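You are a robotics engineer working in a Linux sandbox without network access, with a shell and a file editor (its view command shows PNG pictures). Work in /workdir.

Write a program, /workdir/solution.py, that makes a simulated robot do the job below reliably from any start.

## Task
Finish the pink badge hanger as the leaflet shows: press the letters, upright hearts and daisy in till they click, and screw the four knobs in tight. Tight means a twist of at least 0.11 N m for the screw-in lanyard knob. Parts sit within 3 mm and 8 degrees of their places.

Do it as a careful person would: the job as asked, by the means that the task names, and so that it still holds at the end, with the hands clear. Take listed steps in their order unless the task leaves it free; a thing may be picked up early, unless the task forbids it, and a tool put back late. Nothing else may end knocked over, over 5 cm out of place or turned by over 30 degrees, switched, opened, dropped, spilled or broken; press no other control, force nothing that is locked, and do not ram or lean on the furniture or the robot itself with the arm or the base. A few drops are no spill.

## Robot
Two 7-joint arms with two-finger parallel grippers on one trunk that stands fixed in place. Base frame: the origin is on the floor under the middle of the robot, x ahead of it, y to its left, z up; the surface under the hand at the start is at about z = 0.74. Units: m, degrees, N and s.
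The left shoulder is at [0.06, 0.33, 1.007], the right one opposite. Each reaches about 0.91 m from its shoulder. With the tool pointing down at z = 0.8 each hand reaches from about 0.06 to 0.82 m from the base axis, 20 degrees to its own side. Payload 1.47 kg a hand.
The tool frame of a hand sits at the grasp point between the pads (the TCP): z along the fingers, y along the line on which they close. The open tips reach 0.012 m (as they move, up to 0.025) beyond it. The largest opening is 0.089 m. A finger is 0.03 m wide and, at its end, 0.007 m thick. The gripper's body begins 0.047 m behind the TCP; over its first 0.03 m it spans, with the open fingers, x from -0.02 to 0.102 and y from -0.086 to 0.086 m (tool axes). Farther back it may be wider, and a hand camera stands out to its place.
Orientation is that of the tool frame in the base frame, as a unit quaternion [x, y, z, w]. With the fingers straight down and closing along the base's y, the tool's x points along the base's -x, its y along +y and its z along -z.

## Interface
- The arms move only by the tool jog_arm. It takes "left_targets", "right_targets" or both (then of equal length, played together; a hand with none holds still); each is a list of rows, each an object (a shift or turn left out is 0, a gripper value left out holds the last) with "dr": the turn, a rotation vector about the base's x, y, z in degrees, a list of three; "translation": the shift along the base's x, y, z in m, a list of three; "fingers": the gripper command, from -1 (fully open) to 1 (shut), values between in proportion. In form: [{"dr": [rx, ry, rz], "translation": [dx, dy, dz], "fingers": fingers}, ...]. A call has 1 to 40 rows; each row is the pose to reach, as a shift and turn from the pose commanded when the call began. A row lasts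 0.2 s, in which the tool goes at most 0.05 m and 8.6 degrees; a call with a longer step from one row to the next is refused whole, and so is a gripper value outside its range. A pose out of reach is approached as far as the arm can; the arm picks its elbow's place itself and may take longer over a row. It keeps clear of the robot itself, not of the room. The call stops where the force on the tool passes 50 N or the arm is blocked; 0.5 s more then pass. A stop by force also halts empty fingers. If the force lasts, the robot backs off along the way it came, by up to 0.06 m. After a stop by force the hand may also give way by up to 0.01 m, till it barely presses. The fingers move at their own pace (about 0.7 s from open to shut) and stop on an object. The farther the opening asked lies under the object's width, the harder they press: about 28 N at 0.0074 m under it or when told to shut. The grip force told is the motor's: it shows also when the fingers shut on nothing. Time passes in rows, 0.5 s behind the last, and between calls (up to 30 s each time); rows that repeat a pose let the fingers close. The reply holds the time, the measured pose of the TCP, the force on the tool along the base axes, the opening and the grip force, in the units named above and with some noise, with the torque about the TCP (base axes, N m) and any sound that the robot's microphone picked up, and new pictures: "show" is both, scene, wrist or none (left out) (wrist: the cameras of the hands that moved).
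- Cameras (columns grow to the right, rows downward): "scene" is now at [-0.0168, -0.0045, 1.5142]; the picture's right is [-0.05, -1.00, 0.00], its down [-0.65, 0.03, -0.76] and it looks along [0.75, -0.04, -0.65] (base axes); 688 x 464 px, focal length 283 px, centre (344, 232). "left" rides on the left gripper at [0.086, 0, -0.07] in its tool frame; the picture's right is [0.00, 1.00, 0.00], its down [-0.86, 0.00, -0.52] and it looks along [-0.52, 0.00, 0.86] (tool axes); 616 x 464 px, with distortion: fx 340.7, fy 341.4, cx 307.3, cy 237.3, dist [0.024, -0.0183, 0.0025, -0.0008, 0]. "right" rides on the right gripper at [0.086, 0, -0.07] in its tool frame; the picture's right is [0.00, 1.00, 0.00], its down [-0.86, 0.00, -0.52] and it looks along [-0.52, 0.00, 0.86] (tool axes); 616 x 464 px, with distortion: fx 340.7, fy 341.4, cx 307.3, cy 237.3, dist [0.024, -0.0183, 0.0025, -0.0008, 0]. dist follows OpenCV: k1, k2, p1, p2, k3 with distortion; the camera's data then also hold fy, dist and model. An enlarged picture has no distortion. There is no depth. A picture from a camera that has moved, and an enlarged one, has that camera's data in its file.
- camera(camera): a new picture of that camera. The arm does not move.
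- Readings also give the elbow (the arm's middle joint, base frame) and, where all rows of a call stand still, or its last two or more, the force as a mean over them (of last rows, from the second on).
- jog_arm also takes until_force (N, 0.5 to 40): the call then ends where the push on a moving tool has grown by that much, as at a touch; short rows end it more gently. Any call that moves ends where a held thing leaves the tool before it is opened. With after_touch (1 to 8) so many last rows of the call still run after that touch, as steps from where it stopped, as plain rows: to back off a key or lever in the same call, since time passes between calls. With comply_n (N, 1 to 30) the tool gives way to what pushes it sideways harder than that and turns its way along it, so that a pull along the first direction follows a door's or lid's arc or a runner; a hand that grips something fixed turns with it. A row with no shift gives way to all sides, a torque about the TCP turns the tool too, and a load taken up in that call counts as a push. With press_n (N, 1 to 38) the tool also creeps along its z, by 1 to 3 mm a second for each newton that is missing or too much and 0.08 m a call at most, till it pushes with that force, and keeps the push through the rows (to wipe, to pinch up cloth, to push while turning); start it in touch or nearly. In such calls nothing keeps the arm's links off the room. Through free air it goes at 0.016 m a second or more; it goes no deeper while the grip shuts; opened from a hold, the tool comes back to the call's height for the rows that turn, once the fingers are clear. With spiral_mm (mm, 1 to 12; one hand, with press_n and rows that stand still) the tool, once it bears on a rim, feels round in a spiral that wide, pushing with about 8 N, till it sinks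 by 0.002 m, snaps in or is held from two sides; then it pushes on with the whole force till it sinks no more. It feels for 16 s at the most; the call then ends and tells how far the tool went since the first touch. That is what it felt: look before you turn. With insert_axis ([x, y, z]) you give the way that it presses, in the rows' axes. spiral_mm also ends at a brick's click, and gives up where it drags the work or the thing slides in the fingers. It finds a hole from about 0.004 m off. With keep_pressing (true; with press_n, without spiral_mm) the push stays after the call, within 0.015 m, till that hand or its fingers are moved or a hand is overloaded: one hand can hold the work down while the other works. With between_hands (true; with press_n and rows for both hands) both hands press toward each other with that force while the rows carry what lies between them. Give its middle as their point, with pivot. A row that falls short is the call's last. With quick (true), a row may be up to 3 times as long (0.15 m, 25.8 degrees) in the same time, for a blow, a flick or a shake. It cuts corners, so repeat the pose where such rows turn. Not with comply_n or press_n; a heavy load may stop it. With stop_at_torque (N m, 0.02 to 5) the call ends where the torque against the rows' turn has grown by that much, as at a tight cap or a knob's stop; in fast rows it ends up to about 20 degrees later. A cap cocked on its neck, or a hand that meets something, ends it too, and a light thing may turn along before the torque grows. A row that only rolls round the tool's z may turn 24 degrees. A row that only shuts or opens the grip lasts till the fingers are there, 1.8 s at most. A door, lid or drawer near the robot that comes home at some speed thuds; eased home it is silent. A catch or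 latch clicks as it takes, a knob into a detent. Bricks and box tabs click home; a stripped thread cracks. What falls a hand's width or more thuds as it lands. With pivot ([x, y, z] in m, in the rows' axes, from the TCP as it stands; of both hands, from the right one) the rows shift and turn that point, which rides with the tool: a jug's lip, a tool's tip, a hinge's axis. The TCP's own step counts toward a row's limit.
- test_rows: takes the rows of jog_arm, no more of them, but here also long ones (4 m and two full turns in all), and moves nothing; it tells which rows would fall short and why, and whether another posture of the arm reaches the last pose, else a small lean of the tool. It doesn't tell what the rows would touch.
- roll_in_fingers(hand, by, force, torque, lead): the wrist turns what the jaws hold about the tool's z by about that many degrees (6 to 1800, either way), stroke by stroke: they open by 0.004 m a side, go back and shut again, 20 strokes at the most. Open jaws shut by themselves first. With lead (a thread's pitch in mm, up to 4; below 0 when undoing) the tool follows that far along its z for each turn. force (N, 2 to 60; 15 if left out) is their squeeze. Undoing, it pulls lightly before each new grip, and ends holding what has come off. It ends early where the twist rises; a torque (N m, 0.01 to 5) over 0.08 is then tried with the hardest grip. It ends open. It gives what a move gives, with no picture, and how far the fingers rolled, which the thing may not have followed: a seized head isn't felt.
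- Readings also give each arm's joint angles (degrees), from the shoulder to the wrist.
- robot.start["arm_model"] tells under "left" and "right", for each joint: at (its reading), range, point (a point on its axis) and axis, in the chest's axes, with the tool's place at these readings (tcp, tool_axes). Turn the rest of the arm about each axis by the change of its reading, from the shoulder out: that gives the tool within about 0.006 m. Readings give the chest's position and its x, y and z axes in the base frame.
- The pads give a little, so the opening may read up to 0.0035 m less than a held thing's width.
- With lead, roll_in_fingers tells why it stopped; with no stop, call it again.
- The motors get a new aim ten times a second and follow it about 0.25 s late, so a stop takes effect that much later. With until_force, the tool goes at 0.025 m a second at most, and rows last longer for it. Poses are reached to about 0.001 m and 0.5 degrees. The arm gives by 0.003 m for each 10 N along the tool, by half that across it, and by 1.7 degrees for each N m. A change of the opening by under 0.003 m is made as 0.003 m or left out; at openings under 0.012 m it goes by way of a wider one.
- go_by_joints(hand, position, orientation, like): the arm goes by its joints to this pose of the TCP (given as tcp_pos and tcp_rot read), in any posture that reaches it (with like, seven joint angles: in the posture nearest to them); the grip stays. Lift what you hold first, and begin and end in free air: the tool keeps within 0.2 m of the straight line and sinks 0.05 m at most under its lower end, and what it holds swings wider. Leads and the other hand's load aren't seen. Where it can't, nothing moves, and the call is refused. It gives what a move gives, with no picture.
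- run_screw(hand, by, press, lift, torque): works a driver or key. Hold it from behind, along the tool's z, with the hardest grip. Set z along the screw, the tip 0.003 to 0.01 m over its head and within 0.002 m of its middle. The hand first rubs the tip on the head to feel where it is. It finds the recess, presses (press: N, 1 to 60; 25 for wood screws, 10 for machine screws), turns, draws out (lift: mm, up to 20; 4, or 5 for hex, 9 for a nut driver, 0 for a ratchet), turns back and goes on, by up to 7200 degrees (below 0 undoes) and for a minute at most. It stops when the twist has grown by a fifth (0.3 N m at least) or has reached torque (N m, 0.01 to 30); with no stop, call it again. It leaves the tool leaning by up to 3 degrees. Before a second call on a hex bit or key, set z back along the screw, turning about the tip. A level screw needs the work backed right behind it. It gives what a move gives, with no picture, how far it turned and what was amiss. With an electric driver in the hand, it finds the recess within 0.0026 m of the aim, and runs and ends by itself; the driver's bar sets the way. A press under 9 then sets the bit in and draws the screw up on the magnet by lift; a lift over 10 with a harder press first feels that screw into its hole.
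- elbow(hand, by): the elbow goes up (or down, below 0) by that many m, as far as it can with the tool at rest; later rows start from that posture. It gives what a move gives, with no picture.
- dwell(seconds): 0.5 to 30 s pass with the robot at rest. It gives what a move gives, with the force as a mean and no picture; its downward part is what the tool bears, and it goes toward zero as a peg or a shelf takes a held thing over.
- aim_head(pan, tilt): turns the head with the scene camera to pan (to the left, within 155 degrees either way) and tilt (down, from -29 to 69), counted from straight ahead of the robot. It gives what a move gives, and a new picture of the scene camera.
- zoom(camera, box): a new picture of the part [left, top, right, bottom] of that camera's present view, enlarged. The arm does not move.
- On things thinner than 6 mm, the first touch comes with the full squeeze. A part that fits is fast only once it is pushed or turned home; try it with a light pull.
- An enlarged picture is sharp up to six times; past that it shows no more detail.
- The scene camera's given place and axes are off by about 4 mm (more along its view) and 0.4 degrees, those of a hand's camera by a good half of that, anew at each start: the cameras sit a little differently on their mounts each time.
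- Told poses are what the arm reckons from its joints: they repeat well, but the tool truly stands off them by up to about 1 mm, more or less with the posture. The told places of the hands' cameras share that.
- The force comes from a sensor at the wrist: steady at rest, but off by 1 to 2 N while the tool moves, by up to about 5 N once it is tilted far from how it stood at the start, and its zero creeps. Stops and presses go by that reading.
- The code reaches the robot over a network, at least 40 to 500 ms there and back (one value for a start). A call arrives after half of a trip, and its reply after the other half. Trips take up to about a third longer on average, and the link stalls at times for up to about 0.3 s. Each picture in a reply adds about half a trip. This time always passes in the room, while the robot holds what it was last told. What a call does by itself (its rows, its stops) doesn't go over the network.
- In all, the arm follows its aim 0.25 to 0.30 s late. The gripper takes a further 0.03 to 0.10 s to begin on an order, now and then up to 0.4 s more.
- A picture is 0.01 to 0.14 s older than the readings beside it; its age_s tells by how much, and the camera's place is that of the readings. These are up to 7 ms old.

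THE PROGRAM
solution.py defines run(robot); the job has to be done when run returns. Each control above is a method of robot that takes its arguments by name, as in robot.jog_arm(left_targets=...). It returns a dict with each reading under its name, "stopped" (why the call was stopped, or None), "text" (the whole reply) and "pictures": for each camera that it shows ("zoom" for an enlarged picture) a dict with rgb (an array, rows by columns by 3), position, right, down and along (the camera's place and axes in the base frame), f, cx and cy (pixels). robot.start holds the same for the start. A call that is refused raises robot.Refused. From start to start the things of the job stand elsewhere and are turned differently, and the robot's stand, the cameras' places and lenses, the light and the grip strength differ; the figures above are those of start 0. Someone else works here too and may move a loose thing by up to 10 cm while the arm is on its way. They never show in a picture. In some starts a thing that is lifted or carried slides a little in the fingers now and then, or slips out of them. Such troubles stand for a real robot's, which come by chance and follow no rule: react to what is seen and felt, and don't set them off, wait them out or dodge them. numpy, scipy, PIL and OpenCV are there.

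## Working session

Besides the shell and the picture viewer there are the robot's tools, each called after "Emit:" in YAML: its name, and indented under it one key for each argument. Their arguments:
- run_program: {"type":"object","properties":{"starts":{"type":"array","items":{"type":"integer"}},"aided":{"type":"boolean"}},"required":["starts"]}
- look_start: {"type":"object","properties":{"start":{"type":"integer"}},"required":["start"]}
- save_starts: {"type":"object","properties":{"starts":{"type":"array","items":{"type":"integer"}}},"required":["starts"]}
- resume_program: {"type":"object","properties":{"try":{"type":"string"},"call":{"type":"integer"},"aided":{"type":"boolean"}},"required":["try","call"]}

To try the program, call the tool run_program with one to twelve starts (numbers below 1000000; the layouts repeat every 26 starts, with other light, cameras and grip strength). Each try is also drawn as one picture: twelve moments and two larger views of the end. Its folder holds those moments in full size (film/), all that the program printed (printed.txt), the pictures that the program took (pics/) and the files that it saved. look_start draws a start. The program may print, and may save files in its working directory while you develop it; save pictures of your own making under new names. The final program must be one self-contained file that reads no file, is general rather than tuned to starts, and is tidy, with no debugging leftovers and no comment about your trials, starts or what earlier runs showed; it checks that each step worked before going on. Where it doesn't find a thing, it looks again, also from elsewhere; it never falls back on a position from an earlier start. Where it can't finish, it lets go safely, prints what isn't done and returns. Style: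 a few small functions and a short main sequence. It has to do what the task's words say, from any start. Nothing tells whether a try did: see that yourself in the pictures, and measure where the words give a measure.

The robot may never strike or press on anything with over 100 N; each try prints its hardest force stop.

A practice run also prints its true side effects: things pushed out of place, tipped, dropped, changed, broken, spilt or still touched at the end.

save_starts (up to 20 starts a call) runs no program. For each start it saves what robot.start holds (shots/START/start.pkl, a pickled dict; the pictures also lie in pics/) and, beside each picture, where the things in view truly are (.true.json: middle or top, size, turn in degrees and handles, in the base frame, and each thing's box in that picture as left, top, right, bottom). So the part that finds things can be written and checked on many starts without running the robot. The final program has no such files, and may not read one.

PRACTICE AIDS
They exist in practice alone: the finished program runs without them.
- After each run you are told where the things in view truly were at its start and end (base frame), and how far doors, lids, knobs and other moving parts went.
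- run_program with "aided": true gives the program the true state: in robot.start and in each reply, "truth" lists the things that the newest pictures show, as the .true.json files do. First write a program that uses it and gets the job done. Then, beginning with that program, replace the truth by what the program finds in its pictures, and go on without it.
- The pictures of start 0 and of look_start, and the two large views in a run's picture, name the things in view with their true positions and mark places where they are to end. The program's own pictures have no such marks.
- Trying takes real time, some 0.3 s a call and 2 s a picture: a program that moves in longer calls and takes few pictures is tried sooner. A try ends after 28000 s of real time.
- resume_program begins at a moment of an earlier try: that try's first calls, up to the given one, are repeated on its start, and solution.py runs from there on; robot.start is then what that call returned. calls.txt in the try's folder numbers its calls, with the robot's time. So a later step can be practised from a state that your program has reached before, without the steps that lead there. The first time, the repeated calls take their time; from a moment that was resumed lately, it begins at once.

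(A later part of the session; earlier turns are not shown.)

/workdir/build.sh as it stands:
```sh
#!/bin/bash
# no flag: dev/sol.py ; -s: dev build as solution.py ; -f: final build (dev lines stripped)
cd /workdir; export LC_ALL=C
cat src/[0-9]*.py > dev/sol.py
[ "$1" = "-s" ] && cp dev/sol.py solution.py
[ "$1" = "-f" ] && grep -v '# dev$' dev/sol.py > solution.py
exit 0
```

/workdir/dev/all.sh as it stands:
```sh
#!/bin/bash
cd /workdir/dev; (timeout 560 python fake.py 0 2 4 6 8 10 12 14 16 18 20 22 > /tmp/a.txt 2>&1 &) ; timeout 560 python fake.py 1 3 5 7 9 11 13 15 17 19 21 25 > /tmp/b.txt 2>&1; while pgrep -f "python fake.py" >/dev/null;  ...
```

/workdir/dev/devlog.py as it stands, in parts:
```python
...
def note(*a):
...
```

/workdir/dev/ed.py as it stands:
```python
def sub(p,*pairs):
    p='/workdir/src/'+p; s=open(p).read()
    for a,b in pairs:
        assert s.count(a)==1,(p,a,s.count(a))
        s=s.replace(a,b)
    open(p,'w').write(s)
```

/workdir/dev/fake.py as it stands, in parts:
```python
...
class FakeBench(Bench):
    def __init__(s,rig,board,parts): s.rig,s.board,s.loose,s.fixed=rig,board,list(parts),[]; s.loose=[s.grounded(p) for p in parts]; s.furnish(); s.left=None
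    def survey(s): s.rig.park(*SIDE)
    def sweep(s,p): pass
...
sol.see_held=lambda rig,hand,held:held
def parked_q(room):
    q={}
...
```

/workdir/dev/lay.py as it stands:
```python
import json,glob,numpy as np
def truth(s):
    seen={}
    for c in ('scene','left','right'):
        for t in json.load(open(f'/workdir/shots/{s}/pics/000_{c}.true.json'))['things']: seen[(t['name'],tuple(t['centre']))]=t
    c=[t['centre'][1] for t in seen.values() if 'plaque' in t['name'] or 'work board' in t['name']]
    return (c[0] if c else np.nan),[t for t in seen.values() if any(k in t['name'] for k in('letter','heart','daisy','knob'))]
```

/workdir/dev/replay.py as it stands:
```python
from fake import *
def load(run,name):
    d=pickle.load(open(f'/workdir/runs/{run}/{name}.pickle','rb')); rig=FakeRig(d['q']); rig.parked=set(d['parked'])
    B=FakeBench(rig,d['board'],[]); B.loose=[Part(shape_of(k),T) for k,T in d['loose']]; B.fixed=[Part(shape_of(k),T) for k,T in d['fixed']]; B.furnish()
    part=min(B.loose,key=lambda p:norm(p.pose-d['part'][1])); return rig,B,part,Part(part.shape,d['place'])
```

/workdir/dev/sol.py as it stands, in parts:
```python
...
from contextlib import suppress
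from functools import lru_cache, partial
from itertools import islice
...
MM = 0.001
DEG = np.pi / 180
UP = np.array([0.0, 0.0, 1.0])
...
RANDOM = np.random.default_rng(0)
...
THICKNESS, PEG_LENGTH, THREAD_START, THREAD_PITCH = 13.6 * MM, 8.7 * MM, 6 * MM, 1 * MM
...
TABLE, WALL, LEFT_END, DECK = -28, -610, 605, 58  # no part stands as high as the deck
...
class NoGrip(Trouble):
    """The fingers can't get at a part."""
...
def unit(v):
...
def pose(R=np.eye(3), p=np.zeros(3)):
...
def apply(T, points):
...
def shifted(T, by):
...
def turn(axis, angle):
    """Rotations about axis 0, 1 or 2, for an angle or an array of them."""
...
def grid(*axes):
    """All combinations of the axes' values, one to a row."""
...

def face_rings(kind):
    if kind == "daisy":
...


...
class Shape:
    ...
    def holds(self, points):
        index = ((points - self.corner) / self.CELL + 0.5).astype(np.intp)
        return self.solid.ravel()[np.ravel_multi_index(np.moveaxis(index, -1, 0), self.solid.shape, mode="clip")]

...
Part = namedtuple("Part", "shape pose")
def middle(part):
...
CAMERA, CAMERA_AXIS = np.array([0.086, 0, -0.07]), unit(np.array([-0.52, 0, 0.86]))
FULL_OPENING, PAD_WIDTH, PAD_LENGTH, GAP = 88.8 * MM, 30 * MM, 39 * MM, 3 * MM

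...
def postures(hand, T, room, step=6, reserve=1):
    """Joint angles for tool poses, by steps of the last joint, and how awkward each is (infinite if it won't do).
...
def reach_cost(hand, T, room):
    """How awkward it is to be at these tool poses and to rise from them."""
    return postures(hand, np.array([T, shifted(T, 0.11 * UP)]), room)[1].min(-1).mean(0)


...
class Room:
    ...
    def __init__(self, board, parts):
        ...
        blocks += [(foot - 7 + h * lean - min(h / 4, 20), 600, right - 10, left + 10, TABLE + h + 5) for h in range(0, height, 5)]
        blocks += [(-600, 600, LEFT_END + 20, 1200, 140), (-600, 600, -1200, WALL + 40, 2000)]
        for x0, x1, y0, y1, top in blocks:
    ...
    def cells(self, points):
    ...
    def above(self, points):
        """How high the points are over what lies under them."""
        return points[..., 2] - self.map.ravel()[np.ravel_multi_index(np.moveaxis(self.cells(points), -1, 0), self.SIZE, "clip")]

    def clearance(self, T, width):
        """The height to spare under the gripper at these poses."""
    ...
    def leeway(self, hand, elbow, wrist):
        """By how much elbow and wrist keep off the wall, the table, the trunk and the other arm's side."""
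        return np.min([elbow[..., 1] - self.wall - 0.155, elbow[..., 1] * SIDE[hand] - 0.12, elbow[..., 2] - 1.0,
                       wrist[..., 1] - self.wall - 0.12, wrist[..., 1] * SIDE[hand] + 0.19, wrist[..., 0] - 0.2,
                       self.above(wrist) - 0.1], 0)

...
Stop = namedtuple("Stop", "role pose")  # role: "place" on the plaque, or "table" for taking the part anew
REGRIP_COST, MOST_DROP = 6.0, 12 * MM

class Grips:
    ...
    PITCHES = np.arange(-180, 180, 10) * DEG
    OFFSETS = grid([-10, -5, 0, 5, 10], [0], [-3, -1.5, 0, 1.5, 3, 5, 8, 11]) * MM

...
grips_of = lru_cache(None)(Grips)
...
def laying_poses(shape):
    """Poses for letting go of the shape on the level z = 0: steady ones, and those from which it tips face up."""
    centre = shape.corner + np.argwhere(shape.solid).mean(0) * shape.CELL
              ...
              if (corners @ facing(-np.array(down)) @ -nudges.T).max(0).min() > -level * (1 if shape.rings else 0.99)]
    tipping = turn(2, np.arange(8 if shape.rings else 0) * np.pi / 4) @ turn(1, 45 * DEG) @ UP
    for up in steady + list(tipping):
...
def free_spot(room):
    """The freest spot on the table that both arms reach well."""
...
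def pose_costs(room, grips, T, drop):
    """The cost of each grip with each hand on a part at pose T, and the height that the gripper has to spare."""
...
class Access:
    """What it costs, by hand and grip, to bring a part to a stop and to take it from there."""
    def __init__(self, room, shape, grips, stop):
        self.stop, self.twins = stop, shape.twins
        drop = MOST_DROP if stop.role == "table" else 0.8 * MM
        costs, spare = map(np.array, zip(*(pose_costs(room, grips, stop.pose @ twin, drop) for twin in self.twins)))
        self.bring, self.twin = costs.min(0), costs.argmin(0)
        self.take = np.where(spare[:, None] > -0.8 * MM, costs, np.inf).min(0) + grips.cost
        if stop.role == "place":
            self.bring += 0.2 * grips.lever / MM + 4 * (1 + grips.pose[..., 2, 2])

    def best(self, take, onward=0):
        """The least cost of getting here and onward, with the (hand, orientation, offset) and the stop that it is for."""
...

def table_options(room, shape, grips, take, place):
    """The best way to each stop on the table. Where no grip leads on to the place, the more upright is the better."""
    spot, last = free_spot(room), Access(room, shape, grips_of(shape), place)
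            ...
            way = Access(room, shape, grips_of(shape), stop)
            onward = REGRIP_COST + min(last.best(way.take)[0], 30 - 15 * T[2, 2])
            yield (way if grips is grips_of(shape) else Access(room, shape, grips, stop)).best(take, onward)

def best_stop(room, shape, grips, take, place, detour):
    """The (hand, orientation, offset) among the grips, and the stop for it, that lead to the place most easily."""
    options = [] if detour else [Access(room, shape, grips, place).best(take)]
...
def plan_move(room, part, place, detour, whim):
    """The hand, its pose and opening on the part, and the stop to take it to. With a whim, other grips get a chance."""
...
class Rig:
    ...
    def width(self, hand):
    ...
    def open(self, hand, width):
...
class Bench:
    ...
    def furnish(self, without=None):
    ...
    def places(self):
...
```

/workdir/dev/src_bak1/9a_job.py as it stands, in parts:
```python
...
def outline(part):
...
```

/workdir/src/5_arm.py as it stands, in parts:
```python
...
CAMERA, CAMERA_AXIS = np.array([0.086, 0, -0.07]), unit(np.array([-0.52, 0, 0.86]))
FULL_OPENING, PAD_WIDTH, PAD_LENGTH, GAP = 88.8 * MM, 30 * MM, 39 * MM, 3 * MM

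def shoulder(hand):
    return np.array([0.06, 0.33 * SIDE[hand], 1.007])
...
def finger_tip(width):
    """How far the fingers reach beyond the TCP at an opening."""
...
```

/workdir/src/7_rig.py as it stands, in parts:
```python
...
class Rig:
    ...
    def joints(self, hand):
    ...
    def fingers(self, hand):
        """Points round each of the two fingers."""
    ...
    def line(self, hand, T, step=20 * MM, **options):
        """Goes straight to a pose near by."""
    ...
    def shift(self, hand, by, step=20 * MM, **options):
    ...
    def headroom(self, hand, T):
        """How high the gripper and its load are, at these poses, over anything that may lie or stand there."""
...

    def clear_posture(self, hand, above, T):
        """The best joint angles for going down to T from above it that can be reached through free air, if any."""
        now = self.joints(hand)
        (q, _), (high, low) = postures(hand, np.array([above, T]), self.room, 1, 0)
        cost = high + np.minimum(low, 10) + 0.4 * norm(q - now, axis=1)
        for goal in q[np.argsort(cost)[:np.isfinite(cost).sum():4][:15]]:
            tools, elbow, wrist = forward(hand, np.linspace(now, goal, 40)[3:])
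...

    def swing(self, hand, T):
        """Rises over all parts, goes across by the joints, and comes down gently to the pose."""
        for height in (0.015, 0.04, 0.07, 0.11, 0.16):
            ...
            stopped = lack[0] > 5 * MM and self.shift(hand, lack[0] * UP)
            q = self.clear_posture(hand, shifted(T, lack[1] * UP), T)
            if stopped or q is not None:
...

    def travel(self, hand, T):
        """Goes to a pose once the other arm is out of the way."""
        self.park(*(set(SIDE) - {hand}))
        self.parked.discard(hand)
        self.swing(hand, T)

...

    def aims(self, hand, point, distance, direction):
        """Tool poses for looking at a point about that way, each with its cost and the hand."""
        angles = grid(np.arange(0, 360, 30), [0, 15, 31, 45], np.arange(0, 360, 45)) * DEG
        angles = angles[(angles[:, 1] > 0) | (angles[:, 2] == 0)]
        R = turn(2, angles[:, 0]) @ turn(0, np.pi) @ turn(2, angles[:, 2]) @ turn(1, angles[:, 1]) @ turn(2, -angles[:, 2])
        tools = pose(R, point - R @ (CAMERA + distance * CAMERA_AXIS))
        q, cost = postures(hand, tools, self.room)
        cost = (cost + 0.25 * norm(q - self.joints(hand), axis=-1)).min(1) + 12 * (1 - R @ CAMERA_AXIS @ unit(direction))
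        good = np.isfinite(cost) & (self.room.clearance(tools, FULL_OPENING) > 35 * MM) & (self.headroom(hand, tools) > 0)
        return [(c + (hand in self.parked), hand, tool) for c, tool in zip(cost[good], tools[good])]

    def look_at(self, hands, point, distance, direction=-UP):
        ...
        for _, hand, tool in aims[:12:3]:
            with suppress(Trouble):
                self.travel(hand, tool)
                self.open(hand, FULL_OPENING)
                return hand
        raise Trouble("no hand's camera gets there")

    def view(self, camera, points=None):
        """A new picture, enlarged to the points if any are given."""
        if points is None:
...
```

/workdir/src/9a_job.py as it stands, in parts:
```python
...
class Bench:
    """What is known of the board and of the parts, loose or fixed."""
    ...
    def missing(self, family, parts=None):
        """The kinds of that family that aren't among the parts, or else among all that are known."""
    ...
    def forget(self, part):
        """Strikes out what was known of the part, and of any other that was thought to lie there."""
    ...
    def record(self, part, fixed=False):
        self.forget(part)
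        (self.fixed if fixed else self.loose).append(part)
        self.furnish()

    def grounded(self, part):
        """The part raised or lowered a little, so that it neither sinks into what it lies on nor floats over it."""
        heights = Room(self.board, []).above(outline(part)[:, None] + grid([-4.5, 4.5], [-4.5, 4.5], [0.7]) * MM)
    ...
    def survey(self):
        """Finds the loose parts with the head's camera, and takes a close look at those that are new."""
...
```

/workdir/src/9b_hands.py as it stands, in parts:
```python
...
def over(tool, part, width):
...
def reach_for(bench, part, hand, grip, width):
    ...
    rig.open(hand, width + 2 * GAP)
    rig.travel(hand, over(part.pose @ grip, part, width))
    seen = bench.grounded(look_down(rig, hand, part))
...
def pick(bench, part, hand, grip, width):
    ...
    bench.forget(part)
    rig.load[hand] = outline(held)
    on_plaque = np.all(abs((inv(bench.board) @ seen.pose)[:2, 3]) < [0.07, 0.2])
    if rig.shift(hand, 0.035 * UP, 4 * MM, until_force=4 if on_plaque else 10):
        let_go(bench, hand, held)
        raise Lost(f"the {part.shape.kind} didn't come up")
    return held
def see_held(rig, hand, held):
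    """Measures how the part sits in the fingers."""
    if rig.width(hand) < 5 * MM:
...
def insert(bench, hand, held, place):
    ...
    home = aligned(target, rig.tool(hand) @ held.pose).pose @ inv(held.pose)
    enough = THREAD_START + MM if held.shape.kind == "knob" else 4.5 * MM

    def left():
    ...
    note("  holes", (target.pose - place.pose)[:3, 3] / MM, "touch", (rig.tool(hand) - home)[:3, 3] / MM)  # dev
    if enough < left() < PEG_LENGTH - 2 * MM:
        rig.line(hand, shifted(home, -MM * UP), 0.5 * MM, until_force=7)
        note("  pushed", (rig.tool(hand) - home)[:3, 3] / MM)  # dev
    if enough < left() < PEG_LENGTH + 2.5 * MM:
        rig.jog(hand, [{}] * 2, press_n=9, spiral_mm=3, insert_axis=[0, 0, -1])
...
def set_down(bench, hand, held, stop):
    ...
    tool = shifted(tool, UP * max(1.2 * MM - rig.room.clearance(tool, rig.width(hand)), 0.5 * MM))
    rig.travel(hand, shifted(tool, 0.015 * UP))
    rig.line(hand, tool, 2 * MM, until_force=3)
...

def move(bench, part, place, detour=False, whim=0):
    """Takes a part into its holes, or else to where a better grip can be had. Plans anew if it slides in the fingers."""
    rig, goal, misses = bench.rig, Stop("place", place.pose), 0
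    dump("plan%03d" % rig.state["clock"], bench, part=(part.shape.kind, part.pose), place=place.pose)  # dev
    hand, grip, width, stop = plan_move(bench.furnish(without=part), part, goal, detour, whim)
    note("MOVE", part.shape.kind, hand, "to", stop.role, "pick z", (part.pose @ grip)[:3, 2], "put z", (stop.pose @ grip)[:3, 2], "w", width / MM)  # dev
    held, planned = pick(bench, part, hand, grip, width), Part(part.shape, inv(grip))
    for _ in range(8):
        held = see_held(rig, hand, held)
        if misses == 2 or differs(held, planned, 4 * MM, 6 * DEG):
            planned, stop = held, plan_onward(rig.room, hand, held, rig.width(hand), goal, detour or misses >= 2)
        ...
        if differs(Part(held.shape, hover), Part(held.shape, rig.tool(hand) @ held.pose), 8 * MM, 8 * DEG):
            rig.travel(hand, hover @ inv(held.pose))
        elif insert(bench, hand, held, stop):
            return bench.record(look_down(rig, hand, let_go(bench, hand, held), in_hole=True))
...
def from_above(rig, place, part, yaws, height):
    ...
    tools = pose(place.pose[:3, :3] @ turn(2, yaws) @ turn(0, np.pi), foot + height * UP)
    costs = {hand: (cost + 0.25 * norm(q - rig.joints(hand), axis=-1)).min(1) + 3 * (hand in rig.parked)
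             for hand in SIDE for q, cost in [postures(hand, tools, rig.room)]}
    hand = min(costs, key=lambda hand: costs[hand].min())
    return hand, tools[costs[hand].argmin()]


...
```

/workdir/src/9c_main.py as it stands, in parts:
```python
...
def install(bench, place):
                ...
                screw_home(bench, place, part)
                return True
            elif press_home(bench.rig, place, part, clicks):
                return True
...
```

```bash
cd /workdir && ./build.sh && cd dev && python mklay.py 2>&1 | tail -2; ls ../runs/015_start27/plan* | tr '\n' ' '; cat > t.py <<'E'
from replay import *
import os
rig,B,part,place=load('015_start27','plan842')
print(part.shape.kind, middle(part), part.pose[2,:3], place.pose[:3,3]-B.board[:3,3])
room=B.furnish(without=part); g=grips_of(part.shape)
print(g.pose.shape)
for pl in [p for p in B.places() if p.shape is part.shape]:
  print('place',pl.pose[:3,3])
  c1,s1=pose_costs(room,g,part.pose,0.01); c2,s2=pose_costs(room,g,pl.pose,0.012)
  rows=[]
  for i,j in zip(*np.nonzero((s1>-0.0015)&(s2>-0.008))):
    rows.append((s2[i,j],s1[i,j],g.cost[i,j],g.width[i,j],np.degrees(np.arccos(-(part.pose@g.pose[i,j])[2,2])),np.degrees(np.arccos(-(pl.pose@g.pose[i,j])[2,2])),c1[:,i,j],c2[:,i,j],g.OFFSETS[j]*1000))
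  rows.sort(key=lambda r:-r[0])
  for r in rows[:14]: print(' put spare %.1f pick spare %.1f cost %.1f w %.1f pick tilt %.0f put tilt %.0f'%(r[0]*1e3,r[1]*1e3,r[2],r[3]*1e3,r[4],r[5]),r[6].round(1),r[7].round(1),r[8])
print(np.round(part.shape.rings[0]*1000,1).tolist())
E
python t.py
```

```text
{0: 13, 1: 13, 2: 13, 3: 13, 4: 13, 5: 13, 6: 13, 7: 13, 8: 13, 9: 12, 10: 13, 11: 13, 12: 13, 13: 13, 14: 13, 15: 12, 16: 13, 17: 13, 18: 13, 19: 13, 20: 13, 21: 13, 22: 13, 23: 13, 24: 12, 25: 13} missing []
../runs/015_start27/plan1029.pickle ../runs/015_start27/plan1075.pickle ../runs/015_start27/plan1122.pickle ../runs/015_start27/plan1175.pickle ../runs/015_start27/plan1221.pickle ../runs/015_start27/plan1269.pickle ../runs/015_start27/plan1317.pickle ../runs/015_start27/plan1364.pickle ../runs/015_start27/plan1428.pickle ../runs/015_start27/plan1490.pickle ../runs/015_start27/plan1550.pickle ../runs/015_start27/plan1605.pickle ../runs/015_start27/plan1663.pickle ../runs/015_start27/plan1725.pickle ../runs/015_start27/plan1781.pickle ../runs/015_start27/plan1831.pickle ../runs/015_start27/plan1881.pickle ../runs/015_start27/plan1933.pickle ../runs/015_start27/plan1986.pickle ../runs/015_start27/plan2040.pickle ../runs/015_start27/plan2092.pickle ../runs/015_start27/plan212.pickle ../runs/015_start27/plan2144.pickle ../runs/015_start27/plan2207.pickle ../runs/015_start27/plan2264.pickle ../runs/015_start27/plan2320.pickle ../runs/015_start27/plan2539.pickle ../runs/015_start27/plan2595.pickle ../runs/015_start27/plan273.pickle ../runs/015_start27/plan2828.pickle ../runs/015_start27/plan3054.pickle ../runs/015_start27/plan329.pickle ../runs/015_start27/plan383.pickle ../runs/015_start27/plan438.pickle ../runs/015_start27/plan493.pickle ../runs/015_start27/plan549.pickle ../runs/015_start27/plan612.pickle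 ../runs/015_start27/plan673.pickle ../runs/015_start27/plan736.pickle ../runs/015_start27/plan788.pickle ../runs/015_start27/plan845.pickle ../runs/015_start27/plan892.pickle ../runs/015_start27/plan938.pickle ../runs/015_start27/plan983.pickle Traceback (most recent call last):
  File "/workdir/dev/t.py", line 3, in <module>
    rig,B,part,place=load('015_start27','plan842')
                     ~~~~^^^^^^^^^^^^^^^^^^^^^^^^^
  File "/workdir/dev/replay.py", line 3, in load
    d=pickle.load(open(f'/workdir/runs/{run}/{name}.pickle','rb')); rig=FakeRig(d['q']); rig.parked=set(d['parked'])
                  ~~~~^^^^^^^^^^^^^^^^^^^^^^^^^^^^^^^^^^^^^^^^^^^
FileNotFoundError: [Errno 2] No such file or directory: '/workdir/runs/015_start27/plan842.pickle'
```

```bash
cd /workdir/dev && sed -i 's/plan842/plan845/' t.py && python t.py
```

```text
heart [ 0.31  -0.001  0.75 ] [ 0.692 -0.722  0.003] [0.028 0.172 0.   ]
(1080, 40, 4, 4)
place [0.585 0.148 0.769]
place [ 0.585 -0.196  0.769]
 put spare -0.4 pick spare -1.4 cost 7.0 w 26.0 pick tilt 20 put tilt 70 [2.  1.9] [inf inf] [10.   0.  -1.5]
 put spare -0.6 pick spare -1.5 cost 7.5 w 26.0 pick tilt 60 put tilt 30 [inf inf] [inf 2.1] [ 5.  0. -3.]
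 put spare -3.1 pick spare 2.9 cost 8.4 w 26.0 pick tilt 60 put tilt 30 [inf inf] [inf 3.1] [10.  0. -3.]
 put spare -3.8 pick spare -0.0 cost 8.1 w 26.0 pick tilt 50 put tilt 40 [inf inf] [inf 3.8] [ 5.  0. -3.]
 put spare -4.4 pick spare 2.1 cost 5.9 w 26.0 pick tilt 60 put tilt 30 [inf inf] [inf 3.6] [10.   0.  -1.5]
 put spare -4.9 pick spare -1.0 cost 5.3 w 26.0 pick tilt 50 put tilt 40 [inf inf] [inf 4.3] [ 5.   0.  -1.5]
 put spare -5.1 pick spare 0.3 cost 6.8 w 26.0 pick tilt 20 put tilt 70 [1.3 1.2] [inf inf] [ 5.   0.  -1.5]
 put spare -5.4 pick spare -0.5 cost 5.6 w 26.0 pick tilt 30 put tilt 60 [2.3 2.3] [inf 6.8] [ 0.   0.  -1.5]
 put spare -5.6 pick spare -1.1 cost 3.7 w 26.0 pick tilt 20 put tilt 70 [1.9 1.8] [inf inf] [5. 0. 0.]
 put spare -5.7 pick spare 1.4 cost 4.6 w 26.0 pick tilt 60 put tilt 30 [inf inf] [inf 4.1] [10.  0.  0.]
 put spare -7.0 pick spare 0.6 cost 3.8 w 26.0 pick tilt 60 put tilt 30 [inf inf] [inf 4.6] [10.   0.   1.5]
 put spare -7.6 pick spare 0.4 cost 5.4 w 26.0 pick tilt 40 put tilt 50 [inf inf] [inf  6.] [-5.   0.  -1.5]
[[-13.2, 0.0], [-10.1, -3.5], [0.8, -13.5], [2.3, -14.3], [4.6, -14.8], [6.6, -14.7], [8.1, -14.2], [9.6, -13.5], [11.2, -12.0], [12.3, -10.2], [12.8, -8.6], [13.0, -6.7], [12.3, -3.8], [10.8, -1.5], [9.0, 0.0], [10.8, 1.5], [12.3, 3.8], [13.0, 6.7], [12.8, 8.6], [12.3, 10.2], [11.2, 12.0], [9.6, 13.5], [8.1, 14.2], [6.6, 14.7], [4.6, 14.8], [2.3, 14.3], [0.8, 13.5], [-10.1, 3.5]]
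```

```bash
cd /workdir && cat > dev/held.py <<'E'
import sys,glob,re,collections,numpy as np
for d in sorted(glob.glob('runs/%s_*'%sys.argv[1])):
    kind=None; out=collections.defaultdict(list); touch=[]
    for l in open(d+'/log.txt'):
        m=re.search(r'MOVE (\w+)',l)
        if m: kind=m[1]; fam='L' if len(kind)==1 else kind
        m=re.search(r'  held ([\d.]+)',l)
        if m: out[fam].append(float(m[1])); sh=float(m[1])
        m=re.search(r'touch \[(.*?)\]',l)
        if m: touch.append('%s:%.1f'%(kind[0] if len(kind)>1 else 'L',float(m[1].split()[2])))
        m=re.search(r'(spiral|pushed) \[(.*?)\]',l)
        if m: touch[-1]+='>%s%.1f'%(m[1][0],float(m[2].split()[2]))
    print(d[9:],{k:np.sort(v)[:4].tolist() for k,v in out.items()}); print('    ',' '.join(touch))
E
python dev/held.py 015
```

```text
start27 {'L': [0.67, 0.67, 0.7, 0.71], 'heart': [0.72, 0.74, 0.75, 0.75], 'daisy': [0.77, 0.84], 'knob': [0.51, 0.57, 0.6, 0.62]}
     L:6.9>s0.9 L:1.3 L:0.4 L:6.4>p0.4 L:0.8 L:2.7 d:0.2 k:5.9 k:8.7>s3.8 k:6.1 k:5.8
start36 {'L': [0.63, 0.68, 0.69, 0.69], 'heart': [0.7, 0.79, 0.79, 0.8], 'daisy': [0.81, 0.82], 'knob': [0.29, 0.49, 0.6, 0.63]}
     L:6.6>p0.5 L:7.1>s1.5 L:-0.3 L:6.0>p0.1 L:0.7 L:0.3 d:0.3 k:10.5>s6.3 k:5.6 k:5.8 k:7.9>s4.2
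start40 {'L': [0.61, 0.63, 0.65, 0.65], 'heart': [0.65, 0.73, 0.8, 0.8], 'daisy': [0.76, 0.78], 'knob': [0.59, 0.6, 0.64, 0.65]}
     L:0.2 L:6.1>p6.6>s-0.1 L:0.4 L:0.5 L:1.3 L:6.9>s0.7 h:7.3>s3.0 h:6.9>s-0.5 h:8.3>s-1.3 h:6.4>p-0.1 d:6.5>p0.3 k:8.1>s2.8 k:5.7 k:8.1>s4.5 k:6.0
start46 {'L': [0.67, 0.68, 0.69, 0.71], 'heart': [0.74, 0.77, 0.77, 0.8], 'daisy': [0.66, 0.76, 0.91], 'knob': [0.63, 0.63, 0.66, 0.67]}
     L:1.1 L:6.6>p6.8>s0.1 L:7.5>s1.5 L:7.5>s-1.4 L:6.8>s0.9 L:7.1>s0.6 h:7.3>s-0.5 h:7.6>s-2.7 d:0.7 k:5.6 k:5.7 k:7.8>s2.8 k:5.3
start49 {'L': [0.68, 0.7, 0.71, 0.71], 'knob': [0.35, 0.63, 0.63, 0.64], 'heart': [0.77, 0.8, 0.81, 0.82], 'daisy': [0.78, 0.86]}
     L:0.3 L:6.9>s-0.3 L:4.2 L:0.8 L:1.1 L:6.6>p0.4 h:0.6 h:7.5>s-0.8 d:0.9 k:6.1 k:6.1 k:6.5 k:6.0
start50 {'L': [0.62, 0.68, 0.68, 0.7], 'heart': [0.76, 0.77, 0.78, 0.8], 'daisy': [0.78, 0.8], 'knob': [0.52, 0.56, 0.58, 0.6]}
     L:7.2>s1.0 L:6.6>p0.9 L:6.4>p0.3 L:0.9 L:0.7 L:0.6 h:8.1>s0.0 h:6.4>p-0.2 d:7.1>s0.5 k:5.7 k:5.4 k:6.2 k:6.0
start51 {'L': [0.66, 0.67, 0.68, 0.7], 'heart': [0.66, 0.75, 0.81, 0.83], 'daisy': [0.74, 0.78], 'knob': [0.59, 0.63, 0.65, 0.66]}
     L:6.7>s0.3 L:6.7>p5.6>s-0.7 L:6.2>p0.1 L:0.4 L:0.9 L:0.9 h:-0.7 h:7.4>s-0.5 d:5.9>p6.8>s-0.0 k:5.5 k:5.3 k:5.9 k:5.0
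start56 {'L': [0.62, 0.63, 0.69, 0.7], 'heart': [0.74, 0.8, 0.81, 0.83], 'daisy': [0.81, 0.86], 'knob': [0.39, 0.4, 0.48, 0.6]}
     L:0.5 L:6.5>p6.6>s0.4 L:1.0 L:0.8 L:0.5 L:0.8 h:0.5 h:6.5>p6.2>s-0.3 d:0.2 k:7.4>s2.5 k:6.0 k:5.7 k:5.3
start58 {'L': [0.65, 0.67, 0.74, 0.75], 'heart': [0.67, 0.68, 0.85, 0.86], 'daisy': [0.78, 0.79], 'knob': [0.57, 0.66, 0.67, 0.67]}
     L:0.4 L:6.7>p0.2 L:0.4 L:1.4 L:0.8 L:1.0 h:6.4>p-0.1 h:7.1>s-0.2 d:8.0>s0.0 k:7.9>s4.1 k:7.6>s4.6 k:5.8 k:5.2
start59 {'L': [0.67, 0.71, 0.73, 0.74], 'heart': [0.7, 0.76, 0.77, 0.81], 'daisy': [0.81, 0.85], 'knob': [0.5, 0.58, 0.63, 0.71]}
     L:1.2 L:7.3>s0.8 L:0.9 L:6.3>p0.3 L:7.1>s0.7 L:1.6 h:5.9>p5.9>s-0.8 h:6.6>p0.1 d:7.4>s0.6 k:7.4>s4.0 k:6.0 k:5.8 k:5.7
start64 {'L': [0.67, 0.69, 0.71, 0.74], 'heart': [0.57, 0.69, 0.75], 'daisy': [0.77, 0.79], 'knob': [0.6, 0.61, 0.64, 0.7]}
     L:0.3 L:6.3>p6.5>s0.2 L:0.2 L:1.1 L:1.2 L:0.9 h:6.0>p0.6 d:6.1>p-0.3 k:5.3 k:6.0 k:5.4 k:5.4
start71 {'L': [0.56, 0.67, 0.7, 0.71], 'heart': [0.55, 0.62, 0.68, 0.71], 'daisy': [0.8, 0.85], 'knob': [0.58, 0.59, 0.63, 0.64]}
     L:0.6 L:6.7>s0.0 L:0.8 L:0.0 L:7.6>s1.1 L:6.0>p0.6 h:0.2 h:7.6>s1.0 h:8.0>s0.5 d:7.1>s1.0 k:5.2 k:5.9 k:5.8 k:6.0
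```

```bash
cd /workdir && cp -r src dev/src_bak3 && cd dev && python - <<'E'
from ed import sub
# 1: hearts
sub('6_plan.py',
 ('REGRIP_COST, MOST_DROP = 6.0, 12 * MM','REGRIP_COST = 6.0\nMOST_DROP = {"source": 0.8 * MM, "place": 3.6 * MM, "table": 12 * MM}  # how much too high a part may be let go'),
 ('OFFSETS = grid([-10, -5, 0, 5, 10], [0]','OFFSETS = grid(np.linspace(-10, 10, 9), [0]'),
 ('np.arange(8 if shape.rings else 0) * np.pi / 4','np.arange(8 * (shape.family in ("letter", "daisy"))) * np.pi / 4'),
 ('and those from which it tips face up."""','and those from which a flat one tips face up."""'),
 ('''        drop = MOST_DROP if stop.role == "table" else 0.8 * MM
''','''        drop = MOST_DROP[stop.role]
'''),
 ('np.where(spare[:, None] > -0.8 * MM, costs','np.where(spare[:, None] > -MOST_DROP["source"], costs'),
 ('''            self.bring += 0.2 * grips.lever / MM + 4 * (1 + grips.pose[..., 2, 2])''','''            self.bring += 0.2 * grips.lever / MM + 4 * (1 + grips.pose[..., 2, 2]) + np.clip(-spare.max(0) / MM, 0, 9)'''),
 ('def table_options(room, shape, grips, take, place):','def table_options(room, shape, grips, take, place, whim):'),
 ('''min(last.best(way.take)[0], 30 - 15 * T[2, 2])''','''min(last.best(way.take)[0], 40 - 15 * T[2, 2]) + RANDOM.uniform(0, whim)'''),
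 ('def best_stop(room, shape, grips, take, place, detour):','def best_stop(room, shape, grips, take, place, detour, whim=0):'),
 ('table_options(room, shape, grips, take, place)\n','table_options(room, shape, grips, take, place, whim)\n'),
 ('grips, take, place, detour)\n    grip =','grips, take, place, detour, whim)\n    grip ='),
)
# 2: wrist
sub('5_arm.py',
 ('''    return postures(hand, np.array([T, shifted(T, 0.11 * UP)]), room)[1].min(-1).mean(0)''','''    return postures(hand, np.array([T, shifted(T, 0.11 * UP)]), room)[1].mean(0).min(-1)'''),
 ('-1200, WALL + 40, 2000)','-1200, WALL + 10, 2000)'),
 ('''    def clearance(self, T, width):''','''    @cached_property
    def wrist_floor(self):
        """The lowest that the wrist's middle may come, cm by cm."""
        spread = np.hypot(*np.mgrid[-10:11, -10:11]) * 0.01
        cap = np.sqrt(np.maximum(WRIST_RADIUS ** 2 - spread ** 2, 0))
        coarse = self.map.reshape(self.SIZE[0] // 10, 10, -1, 10).max((1, 3))
        return ndimage.grey_dilation(coarse, footprint=spread < WRIST_RADIUS, structure=cap)

    def clearance(self, T, width):'''),
 ('''        return np.min([elbow[..., 1] - self.wall - 0.155''','''        floor = looked_up(self.wrist_floor, self.cells(wrist) // 10)
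        return np.min([elbow[..., 1] - self.wall - 0.155'''),
 ('self.above(wrist) - 0.1], 0)','wrist[..., 2] - floor], 0)'),
 ('''        return points[..., 2] - self.map.ravel()[np.ravel_multi_index(np.moveaxis(self.cells(points), -1, 0), self.SIZE, "clip")]''','''        return points[..., 2] - looked_up(self.map, self.cells(points))'''),
 ('FULL_OPENING, PAD_WIDTH, PAD_LENGTH, GAP = 88.8 * MM, 30 * MM, 39 * MM, 3 * MM','FULL_OPENING, PAD_WIDTH, GAP, WRIST_RADIUS = 88.8 * MM, 30 * MM, 3 * MM, 105 * MM'),
)
sub('1_head.py',('from functools import lru_cache, partial','from functools import cached_property, lru_cache, partial'))
sub('3_shapes.py',
 ('''def face_rings(kind):''','''def looked_up(table, index):
    """The table's entries at these rows of indices, each held within its bounds."""
    return table.ravel()[np.ravel_multi_index(np.moveaxis(index, -1, 0), table.shape, mode="clip")]


def face_rings(kind):'''),
 ('''        index = ((points - self.corner) / self.CELL + 0.5).astype(np.intp)
        return self.solid.ravel()[np.ravel_multi_index(np.moveaxis(index, -1, 0), self.solid.shape, mode="clip")]''','''        return looked_up(self.solid, ((points - self.corner) / self.CELL + 0.5).astype(np.intp))'''))
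E
grep -n "PAD_LENGTH" ../src/*.py *.py | grep -v "^sol.py"; cd ..; grep -B12 -A8 "forearm on" runs/015_start59/trace.txt | cut -c1-260 | head -40; grep -B6 -A3 "forearm on" runs/015_start59/log.txt | cut -c1-200
```

```text
#505 jog_arm right {} t=1484.1 p [241.4   5.3 873.3] F [-0.6, -0.6, 0.0] M [0.08, -0.11, -0.01] w 0.0307 stop None
#506 go_by_joints right {} t=1488.6 p [236.8  34.9 872.9] F [-1.2, -0.7, -0.1] M [0.11, -0.14, 0.06] w 0.0307 stop None
#507 dwell right {'seconds': 0.5} t=1489.8 p [237.1  34.8 873.1] F [-0.7, -0.8, 0.1] M [0.12, -0.1, 0.06] w 0.0307 stop None
#508 jog_arm right {'until_force': 5} t=1492.8 p [237.3  34.  815.1] F [-0.9, -0.8, 0.4] M [0.13, -0.12, 0.08] w 0.0307 stop None
#509 jog_arm right {'until_force': 5} t=1493.9 p [237.4  34.8 815.2] F [-0.8, -0.9, 0.4] M [0.12, -0.09, 0.07] w 0.0307 stop None
#510 jog_arm right {'until_force': 5} t=1497.4 p [236.   27.6 774.7] F [-1.0, -0.9, 0.4] M [0.12, -0.12, 0.08] w 0.0307 stop None
#511 jog_arm right {} t=1498.5 p [236.1  27.7 774.8] F [-0.9, -0.9, 0.2] M [0.12, -0.11, 0.06] w 0.0247 stop None
#512 jog_arm right {'until_force': 10} t=1500.9 p [235.9  27.7 809.6] F [-0.8, -0.8, -0.2] M [0.1, -0.11, 0.06] w 0.0247 stop None
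#513 jog_arm right {} t=1502.6 p [235.9  28.1 877.1] F [-0.8, -0.8, 0.0] M [0.1, -0.1, 0.06] w 0.0247 stop None
#514 jog_arm right {} t=1503.7 p [235.7  28.  900.8] F [-0.9, -1.0, -0.1] M [0.13, -0.12, 0.07] w 0.0247 stop None
#515 go_by_joints right {} t=1507.6 p [ 521.4 -345.6  918.6] F [-0.8, -1.0, 0.0] M [0.06, -0.02, 0.13] w 0.0247 stop None
#516 dwell right {'seconds': 0.5} t=1508.9 p [ 521.5 -345.2  918.6] F [-1.0, -0.9, 0.0] M [0.05, -0.03, 0.15] w 0.0247 stop None
#517 jog_arm right {'until_force': 5} t=1513.1 p [ 525.1 -344.   846.1] F [-1.3, -1.1, 0.2] M [0.1, -0.06, 0.18] w 0.0247 stop stopped in row 17 (right hand): the arm was blocked (forearm on something outside); the commanded pose is now the measured one
      KEY the right forearm leant on something, up to 61 N 
      KEY hardest press of base, trunk or arm so far 57 N
      KEY stops so far 1
#518 jog_arm right {'until_force': 5} t=1515.6 p [ 525.2 -344.7  892.6] F [-1.0, -0.8, 0.1] M [0.07, -0.04, 0.15] w 0.0247 stop None
      KEY the right forearm leant on something, up to 7 N 
      KEY hardest press of base, trunk or arm so far 57 N
      KEY stops so far 1
#519 jog_arm right {'until_force': 5} t=1524.6 p [ 435.6 -159.2  892.7] F [-0.5, -1.1, 0.2] M [0.09, -0.01, 0.07] w 0.0247 stop None
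[503 1480s] surveyed ['knob']
[503 1480s]   best stop place 9.54 [ 0.52 -0.37  0.77] 1.00
[503 1480s] MOVE knob right to place pick z [ 0.2  -0.18 -0.96] put z [ 0.   -0.94 -0.34] w 25.00
[508 1493s]   see knob right share 0.76 moved [ 0.22 -0.02 -0.15] [-0.05 -0.01  0.01] k115
[511 1498s]   shut -0.30 [-0.9, -0.9, 0.2] off [-0.46  0.44  0.18]
[512 1501s]   held 0.72 shift [-0.26 -0.32 -0.38] turn [-0.04  0.61 -0.09] k116
[517 1513s] TROUBLE the right arm was stopped: stopped in row 17 (right hand): the arm was blocked (forearm on something outside); the commanded pose is now the measured one
[530 1550s] inspect knob right [ 0.44 -0.18  0.76] k117 [-0.85]
[532 1553s]   found knob merit 67.66 rival 36.15 share 1.00 [ 435.43 -179.31  770.58] tilt 0.26 k118
[534 1558s]   found knob merit 72.74 rival 0 share 0.90 [ 435.65 -179.27  771.21] tilt 0.43 k119
```

```bash
cd /workdir/dev && python - <<'E'
from ed import sub
sub('5_arm.py',('3 * MM, 105 * MM','3 * MM, 112 * MM'),('np.mgrid[-10:11, -10:11]','np.mgrid[-11:12, -11:12]'))
sub('7_rig.py',
 ('''    def clear_posture(self, hand, above, T):
        """The best joint angles for going down to T from above it that can be reached through free air, if any."""
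        now = self.joints(hand)
        (q, _), (high, low) = postures(hand, np.array([above, T]), self.room, 1, 0)
        cost = high + np.minimum(low, 10) + 0.4 * norm(q - now, axis=1)
''','''    def clear_posture(self, hand, poses):
        """The best joint angles for the first pose that serve for the others too and are reached through free air."""
        now = self.joints(hand)
        (q, *_), costs = postures(hand, np.array(poses), self.room, 1, 0)
        cost = costs[0] + costs[1:].mean(0) + 0.4 * norm(q - now, axis=1)
'''),
 ('''    def swing(self, hand, T):
        """Rises over all parts, goes across by the joints, and comes down gently to the pose."""''','''    def swing(self, hand, T, *onward):
        """Rises over all parts, goes across by the joints, and comes down gently to T, ready for the onward poses."""'''),
 ('self.clear_posture(hand, shifted(T, lack[1] * UP), T)','self.clear_posture(hand, [shifted(T, lack[1] * UP), T, *onward])'),
 ('''    def travel(self, hand, T):''','''    def travel(self, hand, *poses):'''),
 ('''        self.parked.discard(hand)
        self.swing(hand, T)''','''        self.parked.discard(hand)
        self.swing(hand, *poses)'''),
 ('''        angles = grid(np.arange(0, 360, 30), [0, 15, 31, 45], np.arange(0, 360, 45)) * DEG
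        angles = angles[(angles[:, 1] > 0) | (angles[:, 2] == 0)]
        R = turn(2, angles[:, 0]) @ turn(0, np.pi) @ turn(2, angles[:, 2]) @ turn(1, angles[:, 1]) @ turn(2, -angles[:, 2])
        tools = pose(R, point - R @ (CAMERA + distance * CAMERA_AXIS))
        q, cost = postures(hand, tools, self.room)
        cost = (cost + 0.25 * norm(q - self.joints(hand), axis=-1)).min(1) + 12 * (1 - R @ CAMERA_AXIS @ unit(direction))
        good = np.isfinite(cost) & (self.room.clearance(tools, FULL_OPENING) > 35 * MM) & (self.headroom(hand, tools) > 0)
        return [(c + (hand in self.parked), hand, tool) for c, tool in zip(cost[good], tools[good])]
''','''        tools = pose(DOWNWARD, point - DOWNWARD @ (CAMERA + distance * CAMERA_AXIS))
        cost = self.effort(hand, tools) + 12 * (1 - DOWNWARD @ CAMERA_AXIS @ unit(direction))
        good = np.isfinite(cost) & (self.room.clearance(tools, FULL_OPENING) > 35 * MM) & (self.headroom(hand, tools) > 0)
        return [(c, hand, tool) for c, tool in zip(cost[good], tools[good])]
'''),
 ('''    def aims(self, hand''','''    def effort(self, hand, tools):
        """How awkward and far it is for the hand to go to each of these poses."""
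        q, cost = postures(hand, tools, self.room)
        return (cost + 0.25 * norm(q - self.joints(hand), axis=-1)).min(1) + 2 * (hand in self.parked)

    def aims(self, hand'''),
)
sub('5_arm.py',
 ('''def shoulder(hand):''','''def downward_turns():
    """Orientations of the tool that point straight down or lean to any side."""
    yaw, lean, side = grid(np.arange(0, 360, 30), [0, 15, 31, 45], np.arange(0, 360, 45)).T * DEG
    return (turn(2, yaw) @ turn(0, np.pi) @ turn(2, side) @ turn(1, lean) @ turn(2, -side))[(lean > 0) | (side == 0)]


DOWNWARD = downward_turns()


def shoulder(hand):'''))
sub('9b_hands.py',
 ('rig.travel(hand, over(part.pose @ grip, part, width))','rig.travel(hand, over(part.pose @ grip, part, width), part.pose @ grip)'),
 ('rig.travel(hand, shifted(tool, 0.015 * UP))','rig.travel(hand, shifted(tool, 0.015 * UP), tool)'),
 ('''    costs = {hand: (cost + 0.25 * norm(q - rig.joints(hand), axis=-1)).min(1) + 3 * (hand in rig.parked)
             for hand in SIDE for q, cost in [postures(hand, tools, rig.room)]}
    hand = min(costs, key=lambda hand: costs[hand].min())
    return hand, tools[costs[hand].argmin()]
''','''    return rig.handiest(tools)
'''),
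 ('"""Measures how the part sits in the fingers."""','"""Measures how the part sits in the fingers, and tells whether it showed clearly."""'),
 ('''    rig.load[hand] = outline(held)
    return held


def insert''','''    rig.load[hand] = outline(held)
    return held, seen.share > 0.5


def insert'''),
 ('''    enough = THREAD_START + MM if held.shape.kind == "knob" else 4.5 * MM
''','''    is_knob = held.shape.kind == "knob"
    enough = THREAD_START + MM if is_knob else np.clip(1.8 * MM - rig.room.clearance(home, rig.width(hand)), 4.5 * MM, 5.6 * MM)
'''),
 ('''    if enough < left() < PEG_LENGTH - 2 * MM:''','''    if is_knob and left() < THREAD_START - 2 * MM:
        return False
    if enough < left() < PEG_LENGTH - 2 * MM:'''),
 ('if enough < left() < PEG_LENGTH + 2.5 * MM:','if enough < left() < PEG_LENGTH + 1.2 * MM:'),
 ('''    rig, goal, misses = bench.rig, Stop("place", place.pose), 0
''','''    rig, goal, misses, doubted = bench.rig, Stop("place", place.pose), 0, False
'''),
 ('''    hand, grip, width, stop = plan_move(bench.furnish(without=part), part, goal, detour, whim)
''','''    try:
        hand, grip, width, stop = plan_move(bench.furnish(without=part), part, goal, detour, whim)
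    except NoGrip:
        return drag(bench, part)
'''),
 ('''    for _ in range(8):
        held = see_held(rig, hand, held)
''','''    for _ in range(10):
        held, clear = see_held(rig, hand, held)
'''),
 ('''            rig.travel(hand, hover @ inv(held.pose))
''','''            rig.travel(hand, hover @ inv(held.pose), stop.pose @ inv(held.pose))
        elif not clear and not doubted:
            doubted = True
            rig.travel(hand, shifted(hover @ inv(held.pose), np.array([-0.13, 0, 0.06])))
'''),
 ('''def move(bench, part''','''def drag(bench, part):
    """Draws a part that no grip can get at toward the open, with the fingertips set lightly on it."""
    rig, room = bench.rig, bench.furnish(without=part)
    spot, points = free_spot(room), outline(part)

    def hardship(way):
        there = Access(room, part.shape, grips_of(part.shape), Stop("source", shifted(part.pose, way)))
        return min(there.take.min(), 20) + 100 * norm(middle(part) + way - spot)

    ways = [way for way in turn(2, np.arange(12) * np.pi / 6) @ [0.03, 0, 0]
            if room.above(points + np.linspace(way / 3, way, 3)[:, None]).min() > -2 * MM]
    if not ways:
        raise NoGrip(f"the fingers can't get at the {part.shape.kind}")
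    way, top = min(ways, key=hardship), np.r_[middle(part)[:2], points[:, 2].max()]
    tips = apply(pose(DOWNWARD), grid([-PAD_WIDTH / 2, PAD_WIDTH / 2], [-7 * MM, 7 * MM], [finger_tip(0)]))
    lowest = tips[..., 2:] < tips[..., 2:].min(1, keepdims=True) + MM
    tools = pose(DOWNWARD, top - np.sum(tips * lowest, 1) / lowest.sum(1))
    spare = room.clearance(shifted(tools, np.linspace(0 * way, way, 3)[:, None]), 0.0).min(0)
    hand, tool = rig.handiest(tools, 30 * (1 + DOWNWARD[:, 2, 2]) + np.where(spare > 0, np.maximum(6 - spare / MM, 0), np.inf))
    note("DRAG", part.shape.kind, hand, way, "z", tool[:3, 2], "of", len(ways))  # dev
    bench.furnish()
    rig.travel(hand, shifted(tool, 0.028 * UP), tool, shifted(tool, way))
    rig.open(hand, 0)
    if rig.line(hand, shifted(tool, -0.015 * UP), 2 * MM, until_force=3):
        rig.shift(hand, way - 0.7 * MM * UP, 2 * MM, until_force=8)
    note("  dragged", (rig.tool(hand) - tool)[:3, 3] / MM, rig.state[hand + "_force"], rig.state["stopped"])  # dev
    rig.shift(hand, 0.03 * UP, 8 * MM)
    bench.forget(part)
    bench.inspect(part.shape.family, middle(part) + way)


def move(bench, part'''),
)
sub('7_rig.py',
 ('''    def aims(self, hand''','''    def handiest(self, tools, extra=0):
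        """The hand and the one of these poses that cost least."""
        costs = np.array([self.effort(hand, tools) + extra for hand in SIDE])
        if not np.isfinite(costs).any():
            raise NoGrip("no hand gets there")
        h, i = np.unravel_index(costs.argmin(), costs.shape)
        return list(SIDE)[h], tools[i]

    def aims(self, hand'''))
sub('9c_main.py',
 ('''    with suppress(Trouble):
        point = free_hands(bench)
        if isinstance(trouble, Lost):
            bench.forget(part)
        bench.furnish()
        bench.inspect(part.shape.family, middle(part) if point is None else point)
''','''    with suppress(Trouble):
        point = free_hands(bench)
        bench.furnish()
        bench.forget(part)
        found = bench.inspect(part.shape.family, middle(part) if point is None else point)
        if not found and point is None and not isinstance(trouble, Lost):
            bench.record(part)
'''))
sub('9a_job.py',
 ('''        self.forget(part)
        (self.fixed if fixed else self.loose).append(part)
''','''        self.forget(part)
        alike = [other for other in self.loose if other.shape is part.shape]
        if alike and not fixed and part.shape.kind not in self.missing(part.shape.family):
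            self.forget(min(alike, key=lambda other: norm(middle(other) - middle(part))))
        (self.fixed if fixed else self.loose).append(part)
'''))
E
sed -i 's/^sol.see_held=.*/sol.see_held=lambda rig,hand,held:(held,True)/' fake.py
python - <<'E'
s=open('/workdir/dev/fake.py').read()
s=s.replace("def parked_q(room):","""_drag=sol.drag
def drag(bench,part):
    bench.rig.grab=0; ins=bench.inspect
    def inspect(family,point):
        bench.left=Part(part.shape,shifted(part.pose,point-middle(part))); return ins(family,point)
    bench.inspect=inspect
    try: _drag(bench,part)
    finally: del bench.inspect
sol.drag=drag
def parked_q(room):""").replace("        return True\n_let_go","        return None if any(norm(middle(p)-point)<0.01 for p in s.gone) else True\n_let_go").replace("s.furnish(); s.left=None","s.furnish(); s.left=None; s.gone=[]")
s=s.replace("    def survey(s):","    def forget(s,part): Bench.forget(s,part); s.gone=[part]\n    def survey(s):")
open('/workdir/dev/fake.py','w').write(s)
E
sed -i 's/ 20 22 > / 20 22 24 > /; s/ 21 25 > / 21 23 25 > /' all.sh; cd .. && ./build.sh && cd dev && time python fake.py 1 22 23
```

```text
1 parts 13 failed ['heart'] moves 20 calls 595 short 0 41s {}
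22 parts 13 failed [] moves 15 calls 475 short 0 17s {}
23 parts 13 failed [] moves 14 calls 451 short 0 18s {}
real	1m16.473s
user	1m15.054s
sys	0m1.305s
```

```bash
cd /workdir/dev && grep -n -i -E "heart|best stop" /tmp/fake1.log | tail -42 | cut -c1-200; grep -h DRAG /tmp/fake22.log /tmp/fake23.log
```

```text
1:  best stop place 5.54 [0.586 0.115 0.768] 1.00
6:  best stop place 6.37 [0.578 0.051 0.768] 1.00
11:  best stop place 4.85 [0.586 0.014 0.768] 1.00
16:  best stop place 4.64 [ 0.586 -0.051  0.768] 1.00
21:  best stop place 9.15 [ 0.586 -0.089  0.768] 1.00
26:  best stop place 4.22 [ 0.586 -0.152  0.768] 1.00
31:  best stop table 57.83 [ 0.356 -0.042  0.749] 0.00
32:MOVE heart left to table pick z [ 0.363  0.792 -0.491] put z [-0.5   -0.037 -0.865] w 26.02
33:PICK heart [0.801 0.373 0.746] 179
35:  best stop table 48.22 [ 0.348 -0.046  0.749] 0.00
36:MOVE heart right to table pick z [-0.     0.044 -0.999] put z [ 0.044  0.    -0.999] w 22.30
37:PICK heart [ 0.35  -0.042  0.749] 89
39:  best stop table 48.22 [ 0.348 -0.046  0.749] 0.00
40:MOVE heart right to table pick z [ 0.044  0.    -0.999] put z [ 0.044  0.    -0.999] w 22.30
41:PICK heart [ 0.348 -0.04   0.749] 90
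43:  best stop table 48.22 [ 0.348 -0.046  0.749] 0.00
44:MOVE heart right to table pick z [ 0.044  0.    -0.999] put z [ 0.044  0.    -0.999] w 22.30
45:PICK heart [ 0.348 -0.04   0.749] 90
47:  best stop table 48.22 [ 0.348 -0.046  0.749] 0.00
48:MOVE heart right to table pick z [ 0.044 -0.    -0.999] put z [ 0.044  0.    -0.999] w 22.30
49:PICK heart [ 0.348 -0.04   0.749] 90
51:  best stop table 48.22 [ 0.348 -0.046  0.749] 0.00
52:MOVE heart right to table pick z [ 0.044 -0.    -0.999] put z [ 0.044  0.    -0.999] w 22.30
53:PICK heart [ 0.348 -0.04   0.749] 90
55:  best stop table 25.93 [ 0.314 -0.118  0.749] 0.00
56:MOVE heart right to table pick z [ 0.154  0.018 -0.988] put z [ 0.174  0.042 -0.984] w 26.02
57:PICK heart [ 0.742 -0.128  0.758] 91
59:  best stop place 15.96 [ 0.586 -0.197  0.768] 1.00
60:MOVE heart right to place pick z [-0.866  0.022 -0.5  ] put z [-0.354  0.354 -0.866] w 26.02
61:PICK heart [ 0.32  -0.118  0.749] 89
64:  best stop place 4.89 [ 0.522 -0.025  0.768] 1.00
69:  best stop place 6.65 [0.522 0.115 0.768] 1.00
76:  best stop table 21.39 [0.331 0.061 0.749] 0.12
80:  best stop place 5.70 [0.522 0.04  0.768] 1.00
87:  best stop place 6.64 [ 0.522 -0.09   0.768] 1.00
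94:  best stop place 6.55 [ 0.522 -0.165  0.768] 1.00
DRAG A right [-0.015 -0.026  0.   ] z [ 0.259  0.    -0.966] of 9
```

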